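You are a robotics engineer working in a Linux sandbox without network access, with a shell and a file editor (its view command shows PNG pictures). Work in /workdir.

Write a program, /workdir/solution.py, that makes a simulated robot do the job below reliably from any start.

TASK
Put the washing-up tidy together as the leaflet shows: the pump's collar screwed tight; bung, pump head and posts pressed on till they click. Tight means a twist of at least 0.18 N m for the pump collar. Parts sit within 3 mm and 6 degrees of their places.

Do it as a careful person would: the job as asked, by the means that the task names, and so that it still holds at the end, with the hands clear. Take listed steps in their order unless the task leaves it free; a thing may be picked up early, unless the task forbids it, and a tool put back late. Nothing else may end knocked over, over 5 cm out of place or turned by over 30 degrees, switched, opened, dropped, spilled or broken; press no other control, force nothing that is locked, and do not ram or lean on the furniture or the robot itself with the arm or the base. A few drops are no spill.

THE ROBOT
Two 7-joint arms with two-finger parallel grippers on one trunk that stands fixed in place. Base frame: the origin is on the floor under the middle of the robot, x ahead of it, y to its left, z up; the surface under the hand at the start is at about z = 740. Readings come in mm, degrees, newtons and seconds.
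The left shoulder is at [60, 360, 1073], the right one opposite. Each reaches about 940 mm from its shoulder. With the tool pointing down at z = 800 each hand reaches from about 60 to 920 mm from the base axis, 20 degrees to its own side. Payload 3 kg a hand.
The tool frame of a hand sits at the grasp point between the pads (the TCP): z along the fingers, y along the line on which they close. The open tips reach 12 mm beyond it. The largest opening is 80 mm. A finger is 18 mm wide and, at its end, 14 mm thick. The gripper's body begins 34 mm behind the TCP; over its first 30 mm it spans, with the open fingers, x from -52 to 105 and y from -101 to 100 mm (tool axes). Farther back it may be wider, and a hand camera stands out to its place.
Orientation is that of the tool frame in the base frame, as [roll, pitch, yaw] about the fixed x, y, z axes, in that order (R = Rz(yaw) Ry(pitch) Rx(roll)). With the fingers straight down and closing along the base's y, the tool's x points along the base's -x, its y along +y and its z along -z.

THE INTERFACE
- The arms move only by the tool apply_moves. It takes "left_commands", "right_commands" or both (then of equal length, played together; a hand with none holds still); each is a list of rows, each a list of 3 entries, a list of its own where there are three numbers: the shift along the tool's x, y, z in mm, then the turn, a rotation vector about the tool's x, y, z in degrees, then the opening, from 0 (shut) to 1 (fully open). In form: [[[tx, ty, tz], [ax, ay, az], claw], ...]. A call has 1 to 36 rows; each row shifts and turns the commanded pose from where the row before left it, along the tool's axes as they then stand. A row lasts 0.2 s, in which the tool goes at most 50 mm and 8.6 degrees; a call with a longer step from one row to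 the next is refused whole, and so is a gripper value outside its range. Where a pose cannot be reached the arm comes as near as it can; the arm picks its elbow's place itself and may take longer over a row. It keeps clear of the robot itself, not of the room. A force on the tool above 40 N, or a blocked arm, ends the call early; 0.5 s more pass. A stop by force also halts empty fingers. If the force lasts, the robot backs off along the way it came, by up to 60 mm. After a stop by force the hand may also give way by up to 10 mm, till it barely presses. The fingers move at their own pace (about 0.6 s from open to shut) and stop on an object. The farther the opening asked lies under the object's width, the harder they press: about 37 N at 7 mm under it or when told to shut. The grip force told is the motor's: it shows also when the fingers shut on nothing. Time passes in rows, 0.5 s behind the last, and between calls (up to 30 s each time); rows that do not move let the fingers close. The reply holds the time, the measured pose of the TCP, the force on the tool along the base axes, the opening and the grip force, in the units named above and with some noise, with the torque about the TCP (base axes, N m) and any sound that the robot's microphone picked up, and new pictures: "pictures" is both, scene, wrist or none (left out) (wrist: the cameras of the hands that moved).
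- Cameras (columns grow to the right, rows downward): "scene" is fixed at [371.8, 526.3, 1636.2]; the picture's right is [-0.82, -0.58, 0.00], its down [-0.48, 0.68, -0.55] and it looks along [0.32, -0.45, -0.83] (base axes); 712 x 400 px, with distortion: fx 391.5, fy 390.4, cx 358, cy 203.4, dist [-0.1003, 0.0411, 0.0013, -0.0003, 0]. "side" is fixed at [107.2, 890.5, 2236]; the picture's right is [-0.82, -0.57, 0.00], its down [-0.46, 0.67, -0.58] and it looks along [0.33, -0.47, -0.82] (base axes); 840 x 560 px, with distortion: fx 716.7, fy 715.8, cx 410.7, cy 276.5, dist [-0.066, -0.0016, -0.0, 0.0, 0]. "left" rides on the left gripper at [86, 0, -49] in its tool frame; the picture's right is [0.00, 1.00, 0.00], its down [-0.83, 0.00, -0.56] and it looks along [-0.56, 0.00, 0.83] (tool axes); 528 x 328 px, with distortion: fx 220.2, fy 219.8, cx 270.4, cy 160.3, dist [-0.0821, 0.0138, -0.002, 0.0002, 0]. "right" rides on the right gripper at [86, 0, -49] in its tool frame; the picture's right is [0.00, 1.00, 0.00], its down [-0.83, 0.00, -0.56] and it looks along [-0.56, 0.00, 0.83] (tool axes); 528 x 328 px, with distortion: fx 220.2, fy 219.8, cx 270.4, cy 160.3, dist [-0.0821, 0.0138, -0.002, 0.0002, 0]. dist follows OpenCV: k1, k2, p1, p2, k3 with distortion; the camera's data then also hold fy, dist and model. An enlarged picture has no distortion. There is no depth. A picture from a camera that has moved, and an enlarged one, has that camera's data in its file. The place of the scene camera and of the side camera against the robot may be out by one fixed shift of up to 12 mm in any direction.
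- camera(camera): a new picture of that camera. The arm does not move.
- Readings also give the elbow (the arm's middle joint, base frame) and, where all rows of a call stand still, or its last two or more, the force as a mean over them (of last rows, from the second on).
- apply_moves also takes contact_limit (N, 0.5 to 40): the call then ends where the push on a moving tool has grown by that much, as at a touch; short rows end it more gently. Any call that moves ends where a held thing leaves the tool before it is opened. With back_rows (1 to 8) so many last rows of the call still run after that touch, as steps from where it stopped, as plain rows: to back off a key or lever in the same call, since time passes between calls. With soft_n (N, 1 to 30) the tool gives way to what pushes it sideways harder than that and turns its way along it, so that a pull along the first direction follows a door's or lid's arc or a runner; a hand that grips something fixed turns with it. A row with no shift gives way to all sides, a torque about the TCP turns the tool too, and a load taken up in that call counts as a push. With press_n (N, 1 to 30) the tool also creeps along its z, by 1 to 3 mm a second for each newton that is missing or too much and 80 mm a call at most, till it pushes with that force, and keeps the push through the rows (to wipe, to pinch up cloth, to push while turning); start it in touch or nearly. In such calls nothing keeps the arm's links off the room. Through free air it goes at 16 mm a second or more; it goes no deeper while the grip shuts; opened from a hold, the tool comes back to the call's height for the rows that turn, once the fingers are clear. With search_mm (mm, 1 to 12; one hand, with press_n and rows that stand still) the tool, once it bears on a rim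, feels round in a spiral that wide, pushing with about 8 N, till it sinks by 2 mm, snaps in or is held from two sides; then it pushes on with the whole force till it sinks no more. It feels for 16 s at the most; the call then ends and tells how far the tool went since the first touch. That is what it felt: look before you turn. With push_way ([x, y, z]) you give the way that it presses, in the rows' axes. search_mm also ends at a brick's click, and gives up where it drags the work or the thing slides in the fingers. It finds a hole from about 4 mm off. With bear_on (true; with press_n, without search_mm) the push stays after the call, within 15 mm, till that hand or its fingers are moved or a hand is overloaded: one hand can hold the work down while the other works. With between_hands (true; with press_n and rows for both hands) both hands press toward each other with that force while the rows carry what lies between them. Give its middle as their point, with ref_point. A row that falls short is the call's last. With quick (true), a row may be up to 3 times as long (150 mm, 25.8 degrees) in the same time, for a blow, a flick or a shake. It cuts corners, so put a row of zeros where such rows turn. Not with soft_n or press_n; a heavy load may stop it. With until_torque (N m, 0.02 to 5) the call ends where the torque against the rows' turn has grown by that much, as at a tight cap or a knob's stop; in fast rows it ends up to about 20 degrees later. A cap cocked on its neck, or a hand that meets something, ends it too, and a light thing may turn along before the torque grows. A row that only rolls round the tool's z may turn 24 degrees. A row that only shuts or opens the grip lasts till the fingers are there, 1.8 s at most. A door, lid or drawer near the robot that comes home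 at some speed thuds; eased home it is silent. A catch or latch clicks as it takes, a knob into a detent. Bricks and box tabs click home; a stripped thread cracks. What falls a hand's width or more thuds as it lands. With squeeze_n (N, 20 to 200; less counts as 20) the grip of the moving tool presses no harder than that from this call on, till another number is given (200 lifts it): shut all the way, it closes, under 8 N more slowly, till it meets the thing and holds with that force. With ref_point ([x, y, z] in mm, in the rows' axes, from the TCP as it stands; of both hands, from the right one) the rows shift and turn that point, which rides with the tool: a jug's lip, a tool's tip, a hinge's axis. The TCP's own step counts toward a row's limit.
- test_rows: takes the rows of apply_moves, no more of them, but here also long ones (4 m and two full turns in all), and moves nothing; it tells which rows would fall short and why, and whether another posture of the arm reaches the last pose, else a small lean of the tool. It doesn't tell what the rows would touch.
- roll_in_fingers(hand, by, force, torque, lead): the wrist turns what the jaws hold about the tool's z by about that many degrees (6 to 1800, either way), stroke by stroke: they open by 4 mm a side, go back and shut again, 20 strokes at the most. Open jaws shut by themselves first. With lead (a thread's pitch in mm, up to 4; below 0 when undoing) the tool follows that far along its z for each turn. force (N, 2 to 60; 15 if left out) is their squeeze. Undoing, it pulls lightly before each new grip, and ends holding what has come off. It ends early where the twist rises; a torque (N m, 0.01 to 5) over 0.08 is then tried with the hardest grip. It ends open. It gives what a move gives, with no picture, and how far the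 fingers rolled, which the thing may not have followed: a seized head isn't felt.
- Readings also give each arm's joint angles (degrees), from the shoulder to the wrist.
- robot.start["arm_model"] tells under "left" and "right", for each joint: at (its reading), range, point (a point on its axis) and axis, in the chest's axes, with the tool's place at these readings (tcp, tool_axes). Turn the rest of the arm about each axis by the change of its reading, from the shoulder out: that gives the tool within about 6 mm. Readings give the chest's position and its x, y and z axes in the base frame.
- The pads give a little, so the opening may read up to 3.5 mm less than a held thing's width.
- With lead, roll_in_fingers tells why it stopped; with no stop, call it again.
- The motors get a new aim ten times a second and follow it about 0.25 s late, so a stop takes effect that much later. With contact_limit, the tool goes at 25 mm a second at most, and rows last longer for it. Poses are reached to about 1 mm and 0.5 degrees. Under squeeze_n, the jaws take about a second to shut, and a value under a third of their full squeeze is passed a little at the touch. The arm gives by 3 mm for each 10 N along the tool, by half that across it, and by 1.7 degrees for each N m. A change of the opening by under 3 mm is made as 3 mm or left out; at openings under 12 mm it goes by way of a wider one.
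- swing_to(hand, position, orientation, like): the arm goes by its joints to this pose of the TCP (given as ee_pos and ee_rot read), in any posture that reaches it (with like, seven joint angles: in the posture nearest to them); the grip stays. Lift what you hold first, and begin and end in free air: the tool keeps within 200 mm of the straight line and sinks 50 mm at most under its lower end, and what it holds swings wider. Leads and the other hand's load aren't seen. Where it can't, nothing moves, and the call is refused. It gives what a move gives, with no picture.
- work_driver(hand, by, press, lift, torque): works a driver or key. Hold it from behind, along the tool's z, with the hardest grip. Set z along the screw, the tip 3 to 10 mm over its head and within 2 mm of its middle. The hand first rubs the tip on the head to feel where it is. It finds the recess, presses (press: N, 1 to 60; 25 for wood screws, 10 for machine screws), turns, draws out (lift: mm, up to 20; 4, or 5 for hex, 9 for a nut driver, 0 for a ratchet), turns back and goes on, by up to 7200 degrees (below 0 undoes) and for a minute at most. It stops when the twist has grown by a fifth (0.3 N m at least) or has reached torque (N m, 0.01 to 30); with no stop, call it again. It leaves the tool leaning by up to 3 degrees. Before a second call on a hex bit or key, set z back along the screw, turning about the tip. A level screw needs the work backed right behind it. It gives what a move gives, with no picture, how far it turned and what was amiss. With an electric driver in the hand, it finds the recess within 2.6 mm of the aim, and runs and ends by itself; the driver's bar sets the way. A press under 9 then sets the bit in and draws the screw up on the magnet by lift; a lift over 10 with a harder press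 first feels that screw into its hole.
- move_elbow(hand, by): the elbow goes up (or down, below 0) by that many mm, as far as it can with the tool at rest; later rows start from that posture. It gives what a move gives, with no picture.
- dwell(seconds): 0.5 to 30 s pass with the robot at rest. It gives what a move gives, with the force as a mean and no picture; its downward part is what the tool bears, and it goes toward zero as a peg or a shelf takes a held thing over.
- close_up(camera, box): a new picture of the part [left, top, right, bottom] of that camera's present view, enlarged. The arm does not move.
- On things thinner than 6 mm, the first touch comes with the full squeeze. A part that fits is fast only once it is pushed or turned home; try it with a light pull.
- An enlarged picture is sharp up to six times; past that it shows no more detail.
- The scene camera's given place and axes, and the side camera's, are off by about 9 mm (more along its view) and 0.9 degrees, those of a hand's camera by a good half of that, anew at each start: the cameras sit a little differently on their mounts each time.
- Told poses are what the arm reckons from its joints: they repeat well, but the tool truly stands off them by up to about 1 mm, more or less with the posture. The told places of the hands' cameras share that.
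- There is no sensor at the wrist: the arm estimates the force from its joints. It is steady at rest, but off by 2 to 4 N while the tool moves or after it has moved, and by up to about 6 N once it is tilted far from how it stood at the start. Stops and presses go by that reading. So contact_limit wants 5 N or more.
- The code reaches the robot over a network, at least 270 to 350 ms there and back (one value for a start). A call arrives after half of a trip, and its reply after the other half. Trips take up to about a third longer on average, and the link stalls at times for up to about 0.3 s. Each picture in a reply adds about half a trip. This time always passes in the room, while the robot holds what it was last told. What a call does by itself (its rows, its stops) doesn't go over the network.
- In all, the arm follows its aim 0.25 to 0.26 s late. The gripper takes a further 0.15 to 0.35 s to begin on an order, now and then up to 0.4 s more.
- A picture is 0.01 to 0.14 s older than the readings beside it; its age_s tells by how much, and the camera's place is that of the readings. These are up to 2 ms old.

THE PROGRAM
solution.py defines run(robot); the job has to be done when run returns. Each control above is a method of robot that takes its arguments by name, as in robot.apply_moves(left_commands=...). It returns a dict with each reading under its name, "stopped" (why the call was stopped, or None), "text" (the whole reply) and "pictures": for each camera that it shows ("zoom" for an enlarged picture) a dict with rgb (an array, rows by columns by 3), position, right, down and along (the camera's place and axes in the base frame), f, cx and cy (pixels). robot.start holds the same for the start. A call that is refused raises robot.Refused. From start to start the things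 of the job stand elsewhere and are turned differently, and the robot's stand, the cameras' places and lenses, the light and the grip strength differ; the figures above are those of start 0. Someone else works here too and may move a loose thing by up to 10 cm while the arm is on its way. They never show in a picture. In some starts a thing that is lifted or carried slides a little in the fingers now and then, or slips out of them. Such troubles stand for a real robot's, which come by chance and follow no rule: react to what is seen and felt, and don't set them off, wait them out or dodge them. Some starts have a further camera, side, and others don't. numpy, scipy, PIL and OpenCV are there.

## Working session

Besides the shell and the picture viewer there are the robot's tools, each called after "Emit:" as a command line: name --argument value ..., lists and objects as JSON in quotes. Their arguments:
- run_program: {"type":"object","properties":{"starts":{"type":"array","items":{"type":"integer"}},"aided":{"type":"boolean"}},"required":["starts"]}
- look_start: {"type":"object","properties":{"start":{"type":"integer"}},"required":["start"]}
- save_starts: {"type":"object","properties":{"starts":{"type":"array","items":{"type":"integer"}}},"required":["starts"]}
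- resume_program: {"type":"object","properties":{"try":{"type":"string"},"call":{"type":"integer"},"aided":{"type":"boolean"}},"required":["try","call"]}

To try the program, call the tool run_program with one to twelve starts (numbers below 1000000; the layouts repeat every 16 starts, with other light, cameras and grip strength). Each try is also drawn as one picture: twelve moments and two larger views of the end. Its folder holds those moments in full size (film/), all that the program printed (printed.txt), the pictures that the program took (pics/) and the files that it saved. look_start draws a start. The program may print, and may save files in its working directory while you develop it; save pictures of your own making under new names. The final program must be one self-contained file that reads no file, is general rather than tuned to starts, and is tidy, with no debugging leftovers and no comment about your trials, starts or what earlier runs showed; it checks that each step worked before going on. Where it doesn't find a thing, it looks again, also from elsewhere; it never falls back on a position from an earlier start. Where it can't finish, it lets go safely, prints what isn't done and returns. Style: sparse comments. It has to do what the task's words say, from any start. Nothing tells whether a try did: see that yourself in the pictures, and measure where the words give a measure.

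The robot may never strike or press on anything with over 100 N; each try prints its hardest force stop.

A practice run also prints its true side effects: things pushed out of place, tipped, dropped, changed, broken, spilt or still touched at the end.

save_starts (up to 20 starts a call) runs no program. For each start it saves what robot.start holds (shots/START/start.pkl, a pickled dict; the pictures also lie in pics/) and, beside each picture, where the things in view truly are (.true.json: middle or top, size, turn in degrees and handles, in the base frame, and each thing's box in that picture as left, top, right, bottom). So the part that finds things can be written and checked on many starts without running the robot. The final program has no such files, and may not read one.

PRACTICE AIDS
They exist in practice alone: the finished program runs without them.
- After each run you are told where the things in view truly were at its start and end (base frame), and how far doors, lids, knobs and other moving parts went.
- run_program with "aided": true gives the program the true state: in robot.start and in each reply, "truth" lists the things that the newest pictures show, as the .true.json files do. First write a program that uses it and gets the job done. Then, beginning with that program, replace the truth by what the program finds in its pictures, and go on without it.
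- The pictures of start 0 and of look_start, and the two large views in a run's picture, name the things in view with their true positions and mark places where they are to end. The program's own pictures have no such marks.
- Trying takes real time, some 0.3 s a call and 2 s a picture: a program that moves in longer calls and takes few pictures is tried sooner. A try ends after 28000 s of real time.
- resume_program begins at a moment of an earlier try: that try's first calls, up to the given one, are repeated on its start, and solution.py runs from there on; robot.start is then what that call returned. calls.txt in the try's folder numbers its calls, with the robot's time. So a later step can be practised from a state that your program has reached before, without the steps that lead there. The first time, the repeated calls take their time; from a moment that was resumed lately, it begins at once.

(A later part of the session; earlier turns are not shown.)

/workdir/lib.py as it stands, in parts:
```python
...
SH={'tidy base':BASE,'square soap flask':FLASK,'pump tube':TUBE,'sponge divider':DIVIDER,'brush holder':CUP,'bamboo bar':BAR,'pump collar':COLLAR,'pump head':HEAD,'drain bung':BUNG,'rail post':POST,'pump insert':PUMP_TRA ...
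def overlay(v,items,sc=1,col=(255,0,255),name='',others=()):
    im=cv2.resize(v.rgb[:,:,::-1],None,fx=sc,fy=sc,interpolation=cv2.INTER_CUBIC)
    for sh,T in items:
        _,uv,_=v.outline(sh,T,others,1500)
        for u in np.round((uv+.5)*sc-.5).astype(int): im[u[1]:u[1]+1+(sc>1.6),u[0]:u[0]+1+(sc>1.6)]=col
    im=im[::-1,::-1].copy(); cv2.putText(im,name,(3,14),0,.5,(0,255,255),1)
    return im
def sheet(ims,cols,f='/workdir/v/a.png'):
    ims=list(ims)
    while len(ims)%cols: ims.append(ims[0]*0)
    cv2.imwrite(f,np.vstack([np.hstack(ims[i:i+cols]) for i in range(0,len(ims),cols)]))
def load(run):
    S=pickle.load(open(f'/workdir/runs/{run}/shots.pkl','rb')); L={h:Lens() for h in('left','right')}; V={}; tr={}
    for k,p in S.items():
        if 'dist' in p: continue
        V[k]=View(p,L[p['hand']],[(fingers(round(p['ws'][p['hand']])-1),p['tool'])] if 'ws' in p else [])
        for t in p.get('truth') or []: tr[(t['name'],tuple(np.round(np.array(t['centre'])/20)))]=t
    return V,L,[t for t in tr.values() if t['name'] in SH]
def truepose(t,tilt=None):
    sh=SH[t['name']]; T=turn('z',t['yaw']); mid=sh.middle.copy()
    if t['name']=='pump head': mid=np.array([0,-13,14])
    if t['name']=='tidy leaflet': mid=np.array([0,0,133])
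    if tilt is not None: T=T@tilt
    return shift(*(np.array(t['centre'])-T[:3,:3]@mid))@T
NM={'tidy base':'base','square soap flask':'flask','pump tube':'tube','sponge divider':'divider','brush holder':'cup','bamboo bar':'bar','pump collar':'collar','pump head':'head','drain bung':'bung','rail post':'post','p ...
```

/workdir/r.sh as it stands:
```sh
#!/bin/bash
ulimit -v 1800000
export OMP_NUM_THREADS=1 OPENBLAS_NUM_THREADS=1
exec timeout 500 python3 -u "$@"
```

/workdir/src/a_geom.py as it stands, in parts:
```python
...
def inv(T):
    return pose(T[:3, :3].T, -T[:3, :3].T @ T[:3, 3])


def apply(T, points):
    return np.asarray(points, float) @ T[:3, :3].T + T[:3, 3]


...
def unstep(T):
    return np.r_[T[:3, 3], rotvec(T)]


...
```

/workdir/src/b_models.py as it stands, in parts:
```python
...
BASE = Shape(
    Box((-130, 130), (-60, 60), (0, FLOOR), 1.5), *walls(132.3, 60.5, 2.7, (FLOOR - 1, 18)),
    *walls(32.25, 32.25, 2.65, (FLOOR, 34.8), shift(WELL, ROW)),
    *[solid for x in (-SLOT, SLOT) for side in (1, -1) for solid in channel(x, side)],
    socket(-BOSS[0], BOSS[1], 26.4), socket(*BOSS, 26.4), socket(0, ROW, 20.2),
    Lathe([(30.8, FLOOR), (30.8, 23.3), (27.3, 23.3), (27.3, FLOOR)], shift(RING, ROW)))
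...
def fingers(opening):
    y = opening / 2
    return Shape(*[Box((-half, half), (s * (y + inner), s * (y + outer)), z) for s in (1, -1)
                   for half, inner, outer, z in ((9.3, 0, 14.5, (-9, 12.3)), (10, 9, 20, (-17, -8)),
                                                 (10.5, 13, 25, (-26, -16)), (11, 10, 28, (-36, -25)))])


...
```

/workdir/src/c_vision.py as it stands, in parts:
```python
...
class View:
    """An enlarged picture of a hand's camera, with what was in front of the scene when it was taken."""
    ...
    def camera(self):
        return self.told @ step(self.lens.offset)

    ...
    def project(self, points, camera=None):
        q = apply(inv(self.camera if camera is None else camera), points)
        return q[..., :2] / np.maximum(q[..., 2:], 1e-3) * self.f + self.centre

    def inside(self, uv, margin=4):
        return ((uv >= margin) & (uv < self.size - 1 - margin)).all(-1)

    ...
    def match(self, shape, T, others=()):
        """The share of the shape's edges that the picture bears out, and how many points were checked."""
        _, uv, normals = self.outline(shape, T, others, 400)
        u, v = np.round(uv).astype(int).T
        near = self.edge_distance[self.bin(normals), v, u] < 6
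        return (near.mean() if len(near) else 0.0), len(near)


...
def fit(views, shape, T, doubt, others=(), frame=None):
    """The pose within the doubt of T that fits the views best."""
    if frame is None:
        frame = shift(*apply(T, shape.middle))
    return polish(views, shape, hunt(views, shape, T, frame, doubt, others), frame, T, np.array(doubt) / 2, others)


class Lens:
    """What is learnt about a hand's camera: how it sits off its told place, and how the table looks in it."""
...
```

```bash
cd /workdir && cut -c1-230 runs/013_start24/log.txt | head -120; ls runs/013_start24 | head -30
```

```text
   0    0 survey
  38   31   search = (0 None) base [5s]
  38   31   TROUBLE the base was not found
  38   31 survey
  74   63   search = (0.82 <599.8 -49.6 739.7 t0.1 y-2.8>) base [5s]
  74   63   calibrate <599.8 -49.6 739.7 t0.1 y-2.8>
  94  105   calibrate = <596.6 -47.9 739.7 t0.0 y-3.2>  
  94  105   refit leaflet 0.64/0.69 moved [ 0.1  0.2 -0.1 -0.  -0.   0. ]
  94  105   search = (0.93 <638.7 302.1 740.3 t0.1 y-91.9>) pump tray [3s]
  94  105   search = (0.83 <624.0 -392.4 740.1 t0.1 y-83.1>) rail tray 
  94  105   search = (1.10 <852.3 212.5 748.5 t0.1 y6.3>) flask 
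  94  105   search = (1.21 <695.9 -180.5 748.1 t0.1 y7.5>) cup 
  94  105   search = (1.07 <602.3 -354.3 749.2 t0.1 y97.6>) divider 
  94  105   search = (1.05 <613.2 -433.5 752.2 t0.0 y98.4>) divider 
  94  105   search = (1.03 <714.0 249.8 745.0 t0.0 y7.5>) tube 
  94  105   search = (1.13 <615.3 343.5 752.5 t0.0 y7.5>) collar 
  94  105   search = (1.01 <641.8 238.8 752.5 t0.0 y4.0>) head 
  94  105   search = (1.12 <606.1 234.9 751.7 t0.0 y7.5>) bung 
  94  105   search = (1.04 <720.9 -408.6 750.8 t0.1 y7.5>) post [4s]
  94  105   search = (0.90 <723.6 -461.8 740.0 t0.0 y7.5>) post [3s]
  94  105   search = (0.96 <462.0 -253.5 746.6 t1.6 y17.5>) bar 
  94  105 survey = None 
            base<596.6 -47.9 740.0 t0.0 y-3.2>
            leaflet<919.2 -226.1 739.9 t0.0 y-90.0>
            pump tray<638.7 302.1 740.3 t0.1 y-91.9>
            rail tray<624.0 -392.4 740.1 t0.1 y-83.1>
            flask<852.3 212.5 748.5 t0.1 y6.3>
            cup<695.9 -180.5 748.1 t0.1 y7.5>
            divider<602.3 -354.3 749.2 t0.1 y97.6>
            divider<613.2 -433.5 752.2 t0.0 y98.4>
            tube<714.0 249.8 745.0 t0.0 y7.5>
            collar<615.3 343.5 752.5 t0.0 y7.5>
            head<641.8 238.8 752.5 t0.0 y4.0>
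            bung<606.1 234.9 751.7 t0.0 y7.5>
            post<720.9 -408.6 750.8 t0.1 y7.5>
            post<723.6 -461.8 740.0 t0.0 y7.5>
            bar<462.0 -253.5 746.6 t1.6 y17.5>
            [  2.2   1.8 -12.6  -0.1   0.2  -0. ] [ 0.1 -0.4 -9.1  0.3  0.2  0.1] [29s]
  94  105 centre_base
  94  105   pick base<596.6 -47.9 740.0 t0.0 y-3.2> Move(0.8 right w70 <570.2 -58.7 775.0 t10.0 y176.8> -> <490.0 -0.0 740.0 t0.0 y90.0>)
  97  134       refit base 0.63/0.82 moved [-0.1  0.3  0.2 -0.  -0.   0.1]
  97  134     sight = True base<596.5 -47.6 740.2 t0.0 y-3.1> truth-est [-0.4 -0.4 -0.8] tilt 0 dyaw 0.1 
 103  142     ~ apply 9 [570.7 -58.4 774.7] F [2.8, 0.1, 1.7] T 0.13 w 80.1   
 105  147   pick = None w 69.0 
 105  147   set_down right (<490.0 0.0 740.0 t0.0 y90.0>)
 105  147     bring right (<490.0 0.0 740.0 t0.0 y90.0>) 24
 107  152     bring = <490.0 0.0 740.0 t0.0 y90.0>  
 108  152     inspect = v56 base<491.1 -0.9 767.6 t0.2 y89.9> held [-1.5 -0.8  3.7  0.   0.2  0. ] m 0.72 truth-est [-0.1  0.9 -4.3] tilt 0 dyaw 0.1 
 110  156     ~ apply 6.5 [501.5 -24.3 775. ] F [0.2, 0.4, -4.7] T -0.09 w 69.0   stopped in row 7 (right hand): the force on the tool changed by as muc
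 113  160       refit base 0.70/0.67 moved [ 0.8 -0.5  0.2 -0.  -0.   0.1]
 113  160     sight = True base<490.5 0.5 740.0 t0.2 y89.9> truth-est [-0.6  0.5 -0.7] tilt 0 dyaw 0.1 
 113  160 fit_part 0
 113  160   fitting = (Move(0.2 left w14 <606.1 234.9 775.7 t0.0 y-172.5> -> <502.8 0.5 753.2 t0.2 y-90.1>) True)  
 113  160   pick bung<606.1 234.9 751.7 t0.0 y7.5> Move(0.2 left w14 <606.1 234.9 775.7 t0.0 y-172.5> -> <502.8 0.5 753.2 t0.2 y-90.1>)
 118  172       refit bung 0.73/0.88 moved [-3.9  0.8 -0.2 -0.  -0.  -0. ]
 118  172     sight = True bung<602.1 235.2 751.4 t0.1 y7.5> truth-est [ 5.9 -0.2 -5.4] tilt 0 dyaw 5.5 
 124  181     ~ apply 9 [602.  235.  774.7] F [0.9, -0.7, 0.0] T 0.21 w 27.6   
 126  184   pick = None w 12.9 
 126  184   insert left bung
 126  184     bring left (<502.8 0.5 753.2 t0.2 y89.9>) 19
 128  191     bring = <502.8 0.5 753.2 t0.2 y-90.1>  
 129  191     inspect = v59 bung<503.7 0.1 771.0 t0.1 y-90.2> held [-0.2  0.7 -1.2  0.2 -0.2 -0. ] m 0.75 truth-est [-0.6 -5.1 -4. ] tilt 1 dyaw 5.2 
 129  191       refit base 0.49/0.85 moved [ 1.1 -0.6  0.   0.   0.   0. ]
 129  191     sight = False base<490.5 0.5 740.0 t0.2 y89.9> truth-est [-0.6  0.5 -0.7] tilt 0 dyaw 0.1 
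 129  191     TROUBLE the base is not where it was
 129  191 set_down left (<645.0 27.9 750.1 t83.5 y0.0> <638.5 26.2 750.1 t83.5 y30.0> <633.8 21.5 750.1 t83.5 y60.0> <632.1 15.0 750.1 t83.5 y90.0>)
 129  191   bring left (<645.0 27.9 750.1 t83.5 y0.0> <638.5 26.2 750.1 t83.5 y30.0> <633.8 21.5 750.1 t83.5 y60.0> <632.1 15.0 750.1 t83.5 y90.0>) 24
 129  191     TROUBLE the bung cannot be put down as it is held
 129  191 set_down left (<645.0 15.0 740.0 t0.1 y-90.2> <645.0 15.0 740.0 t0.1 y-45.2> <645.0 15.0 740.0 t0.1 y-0.2> <645.0 15.0 740.0 t0.1 y44.8>)
 129  191   bring left (<645.0 15.0 740.0 t0.1 y-90.2> <645.0 15.0 740.0 t0.1 y-45.2> <645.0 15.0 740.0 t0.1 y-0.2> <645.0 15.0 740.0 t0.1 y44.8>) 24
 131  196   bring = <645.0 15.0 740.0 t0.1 y-60.2>  
 132  196   inspect = v60 bung<645.4 14.8 763.5 t0.4 y-60.1> held [ 0.1  0.9 -1.3  0.5 -0.2  0. ] m 0.78 truth-est [ 2.6 -4.7 -4.5] tilt 1 dyaw 5.1 
 134  200   ~ apply 6.5 [644.8  15.  768.7] F [1.8, -0.4, 0.0] T 0.18 w 13.5   stopped in row 6 (left hand): the force on the tool changed by as much
 137  204     refit bung 0.69/0.97 moved [ 3.4  0.2  0.1  0.   0.  -0. ]
 137  204   sight = True bung<647.4 12.3 740.1 t0.3 y-60.1> truth-est [ 0.6 -1.4 -0.1] tilt 0 dyaw 5.1 
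 137  204 fit_part 0
 137  204   fitting = (Move(0.1 left w14 <647.3 12.4 764.1 t0.3 y119.9> -> <502.8 0.5 753.2 t0.2 y-90.1>) True)  
 137  204   pick bung<647.4 12.3 740.1 t0.3 y-60.1> Move(0.1 left w14 <647.3 12.4 764.1 t0.3 y119.9> -> <502.8 0.5 753.2 t0.2 y-90.1>)
 140  206       refit bung 0.63/0.98 moved [-0.4 -0.3  0.1 -0.   0.  -0. ]
 140  206     sight = True bung<647.0 12.6 740.3 t0.3 y-60.1> truth-est [ 1.1 -1.6 -0.3] tilt 0 dyaw 5.1 
 146  215     ~ apply 9 [646.8  12.  763.9] F [-0.4, -0.5, 0.3] T 0.18 w 28.5   
 148  218   pick = None w 12.6 
 148  218   insert left bung
 148  218     bring left (<502.8 0.5 753.2 t0.2 y89.9>) 19
 150  223     bring = <502.8 0.5 753.2 t0.2 y-90.1>  
 151  223     inspect = v63 bung<503.5 2.6 774.4 t1.4 y-90.1> held [-1.7  0.3  2.  -0.1  1.4 -0. ] m 0.68 truth-est [-0.6 -3.3 -2.4] tilt 1 dyaw 4.1 
 151  223       refit base 0.52/0.85 moved [ 1.  -0.1  0.2 -0.   0.   0.2]
 151  223     sight = True base<490.6 1.5 740.2 t0.2 y90.1> truth-est [-0.7 -0.5 -0.9] tilt 0 dyaw -0.1 
 153  226     ~ apply 8 [502.9   0.4 785.6] F [0.7, -0.4, -0.9] T 0.2 w 13.2   
 158  231     ~ apply 11 [502.6  -0.5 785.4] F [1.6, 0.1, -0.1] T 0.07 w 13.2   stopped in row 4 (left hand): the force on the tool changed by as much
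 160  232     inspect = v64 bung<503.3 2.3 764.4 t0.7 y-90.1> held [-3.   0.7  3.1 -0.2  0.9  0. ] m 0.69 truth-est [-0.3 -4.5 -3.4] tilt 1 dyaw 4.1 
 160  232       refit base 0.50/0.88 moved [ 0.4 -0.5  0.   0.   0.  -0.7]
 160  232     sight = False base<490.6 1.5 740.2 t0.2 y90.1> truth-est [-0.7 -0.5 -0.9] tilt 0 dyaw -0.1 
 160  232     TROUBLE the base is not where it was
 160  232 set_down left (<645.0 27.9 750.1 t83.5 y0.0> <638.5 26.2 750.1 t83.5 y30.0> <633.8 21.5 750.1 t83.5 y60.0> <632.1 15.0 750.1 t83.5 y90.0>)
 160  232   bring left (<645.0 27.9 750.1 t83.5 y0.0> <638.5 26.2 750.1 t83.5 y30.0> <633.8 21.5 750.1 t83.5 y60.0> <632.1 15.0 750.1 t83.5 y90.0>) 24
 160  232     TROUBLE the bung cannot be put down as it is held
 160  232 set_down left (<645.0 15.0 740.0 t0.7 y-90.1> <645.0 15.0 740.0 t0.7 y-45.1> <645.0 15.0 740.0 t0.7 y-0.1> <645.0 15.0 740.0 t0.7 y44.9>)
 160  232   bring left (<645.0 15.0 740.0 t0.7 y-90.1> <645.0 15.0 740.0 t0.7 y-45.1> <645.0 15.0 740.0 t0.7 y-0.1> <645.0 15.0 740.0 t0.7 y44.9>) 24
 162  238   bring = <645.0 15.0 740.0 t0.7 y-135.1>  
 163  238   inspect = v65 bung<644.9 15.6 764.2 t0.3 y-135.0> held [-3.1  0.6  4.1 -0.3  0.1  0. ] m 0.74 truth-est [-3.8 -2.6 -4.2] tilt 0 dyaw 4.0 
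 165  242   ~ apply 6.5 [641.7  12.7 764.6] F [1.2, 0.8, -0.7] T 0.21 w 13.2   stopped in row 6 (left hand): the force on the tool changed by as much
 168  246     refit bung 0.68/0.96 moved [ 2.6 -0.2  0.2 -0.   0.  -0. ]
 168  246   sight = True bung<642.9 13.2 740.2 t0.7 y-135.0> truth-est [-1.8 -1.1 -0.2] tilt 0 dyaw 4.0 
 168  246 fit_part 0
 168  246   fitting = (Move(0.1 right w14 <642.7 13.0 764.2 t0.7 y-135.0> -> <502.9 1.6 753.4 t0.2 y-89.9>) True)  
 168  246   pick bung<642.9 13.2 740.2 t0.7 y-135.0> Move(0.1 right w14 <642.7 13.0 764.2 t0.7 y-135.0> -> <502.9 1.6 753.4 t0.2 y-89.9>)
 173  260       refit bung 0.48/0.94 moved [ 3.7 -0.3  0.1 -0.  -0.  -0. ]
 173  260     sight = False bung<642.9 13.2 740.2 t0.7 y-135.0> truth-est [-1.8 -1.1 -0.2] tilt 0 dyaw 4.0 
 173  260     seek bung<642.9 13.2 740.2 t0.7 y-135.0>
 181  278       search = (1.10 <640.5 11.7 740.0 t0.0 y7.5>) bung 
 181  278     TROUBLE the bung was not where it had been seen
 181  278 fit_part 0
 181  278   fitting = (Move(0.1 right w14 <640.5 11.7 764.0 t0.0 y-157.5> -> <502.9 1.6 753.4 t0.2 y75.1>) True)  
 181  278   pick bung<640.5 11.7 740.0 t0.0 y7.5> Move(0.1 right w14 <640.5 11.7 764.0 t0.0 y-157.5> -> <502.9 1.6 753.4 t0.2 y75.1>)
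 186  290       refit bung 0.52/0.96 moved [-1.  -0.6  0.1 -0.   0.   0. ]
 186  290     sight = True bung<639.6 11.0 740.1 t0.0 y7.5> truth-est [ 1.4  1.  -0.1] tilt 0 dyaw -3.5 
 192  299     ~ apply 9 [639.2  10.9 764. ] F [1.1, 0.3, 1.6] T -0.06 w 28.2   
 194  303   pick = None w 12.9 
 194  303   insert right bung
calls.txt
film
film.png
log.txt
pics
printed.txt
solution.py
v055.png
v056.png
v057.png
v058.png
v059.png
v060.png
v061.png
v062.png
v063.png
v064.png
v065.png
v066.png
v067.png
v070.png
v071.png
v072.png
v073.png
v074.png
v075.png
v076.png
v077.png
v078.png
v079.png
```

```bash
cd /workdir && cat >> lib.py <<'E'
def views(run):
    out={}; f=open(glob.glob(f'/workdir/runs/{run}*')[0]+'/views.pkl','rb'); L={h:Lens() for h in('left','right')}
    while True:
        try: d=pickle.load(f)
        except EOFError: break
        d['pic']['rgb']=cv2.imdecode(d['jpg'],1); v=View(d['pic'],L[d['hand']],[(fingers(round(d['width'])),d['at'])]); v.d=d; v.n=len(out)+1; out[v.n]=v
        L[d['hand']].offset=d['offset']
        if d['wood'] is not None: L[d['hand']].wood=d['wood']
    return out,L
MN={v:k for k,v in NM.items()}
E
cat > t7.py <<'E'
from lib import *
V,L=views('013'); tr={}
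for v in list(V.values())[:54]:
    for t in v.d['truth']:
        if t['name'] in SH: tr[(t['name'],tuple(np.round(np.array(t['centre'])/20)))]=t
for h in L:
    obs=[]
    for v in list(V.values())[24:54]:
        if v.d['hand']!=h: continue
        for t in tr.values():
            if NM[t['name']] in('collar','cup','bung','flask','divider','head','tube'):
                sh=SH[t['name']]; T=truepose(t)
                if v.match(sh,T)[1]<25 or not v.inside(v.project(apply(T,sh.corners))).all(): continue
                F=fit([v],sh,T,[12,12,8,.2,.2,.2]); m=v.match(sh,F)[0]
                if m>.65: obs.append((v,apply(T,sh.middle),v.project(apply(F,sh.middle))))
    for free in(0,1):
        def res(x):
            L[h].offset=x[:6]; return np.concatenate([(v.project(p)-v.centre)*(1+x[6]*free/100)+v.centre-uv for v,p,uv in obs])
        keep=L[h].offset; r=least_squares(res,np.zeros(7),loss='soft_l1',f_scale=.5); print(h,len(obs),r.x,np.median(abs(r.fun))); 
        if not free: best=r.x[:6]
    L[h].offset=best
b=truepose([t for t in tr.values() if t['name']=='tidy base'][0]); b[2,3]=740; print(b)
for v in list(V.values())[48:54]:
    F=fit([v],BASE,b,[10,10,12,1,1,1]); print(v.n,v.f,v.centre,unstep(inv(b)@F),v.match(BASE,F),np.linalg.norm(v.camera[:3,3]-b[:3,3]))
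sheet([overlay(V[k],[(BASE,b)],1.6) for k in(49,50,53,54)],2)
E
./r.sh t7.py
```

```text
left 22 [ 0.58  4.85 -5.55  0.32  0.38 -0.07  0.  ] 0.2997178263551916
left 22 [ 0.38  5.35 -2.81  0.4   0.41 -0.07 -0.71] 0.23614719389968286
right 18 [ 0.99  2.58 -2.17  0.86  0.08  0.11  0.  ] 0.16512760858920927
right 18 [ 0.99  2.59 -2.04  0.86  0.08  0.11 -0.03] 0.16678181453116991
[[  1.     0.05   0.   596.  ]
 [ -0.05   1.     0.   -48.  ]
 [  0.     0.     1.   740.  ]
 [  0.     0.     0.     1.  ]]
49 327.0 [273.  174.5] [-1.67 -2.98 -7.98  0.01 -0.11 -0.13] (np.float64(0.7428571428571429), 455) 325.8939470626962
50 283.1 [281.9 178.2] [ 2.57 -2.75 -7.46  0.06 -0.14 -0.12] (np.float64(0.8112798264642083), 461) 324.1533947106508
51 271.0 [258.3 180.9] [ 2.98  1.64 -7.7  -0.08 -0.04 -0.22] (np.float64(0.8161434977578476), 446) 324.6538896932995
52 268.3 [288.7 181.6] [ 3.25 -0.82 -6.84  0.04  0.08 -0.22] (np.float64(0.7337807606263982), 447) 320.6296450244557
53 269.8 [254.4 183.6] [ 2.67  1.68 -6.77 -0.01  0.14 -0.23] (np.float64(0.8119266055045872), 436) 320.2775935378674
54 451.4 [266.6 160.5] [ 0.03  2.9  -7.24 -0.36 -0.01 -0.22] (np.float64(0.7252747252747253), 455) 321.9726520508526
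```

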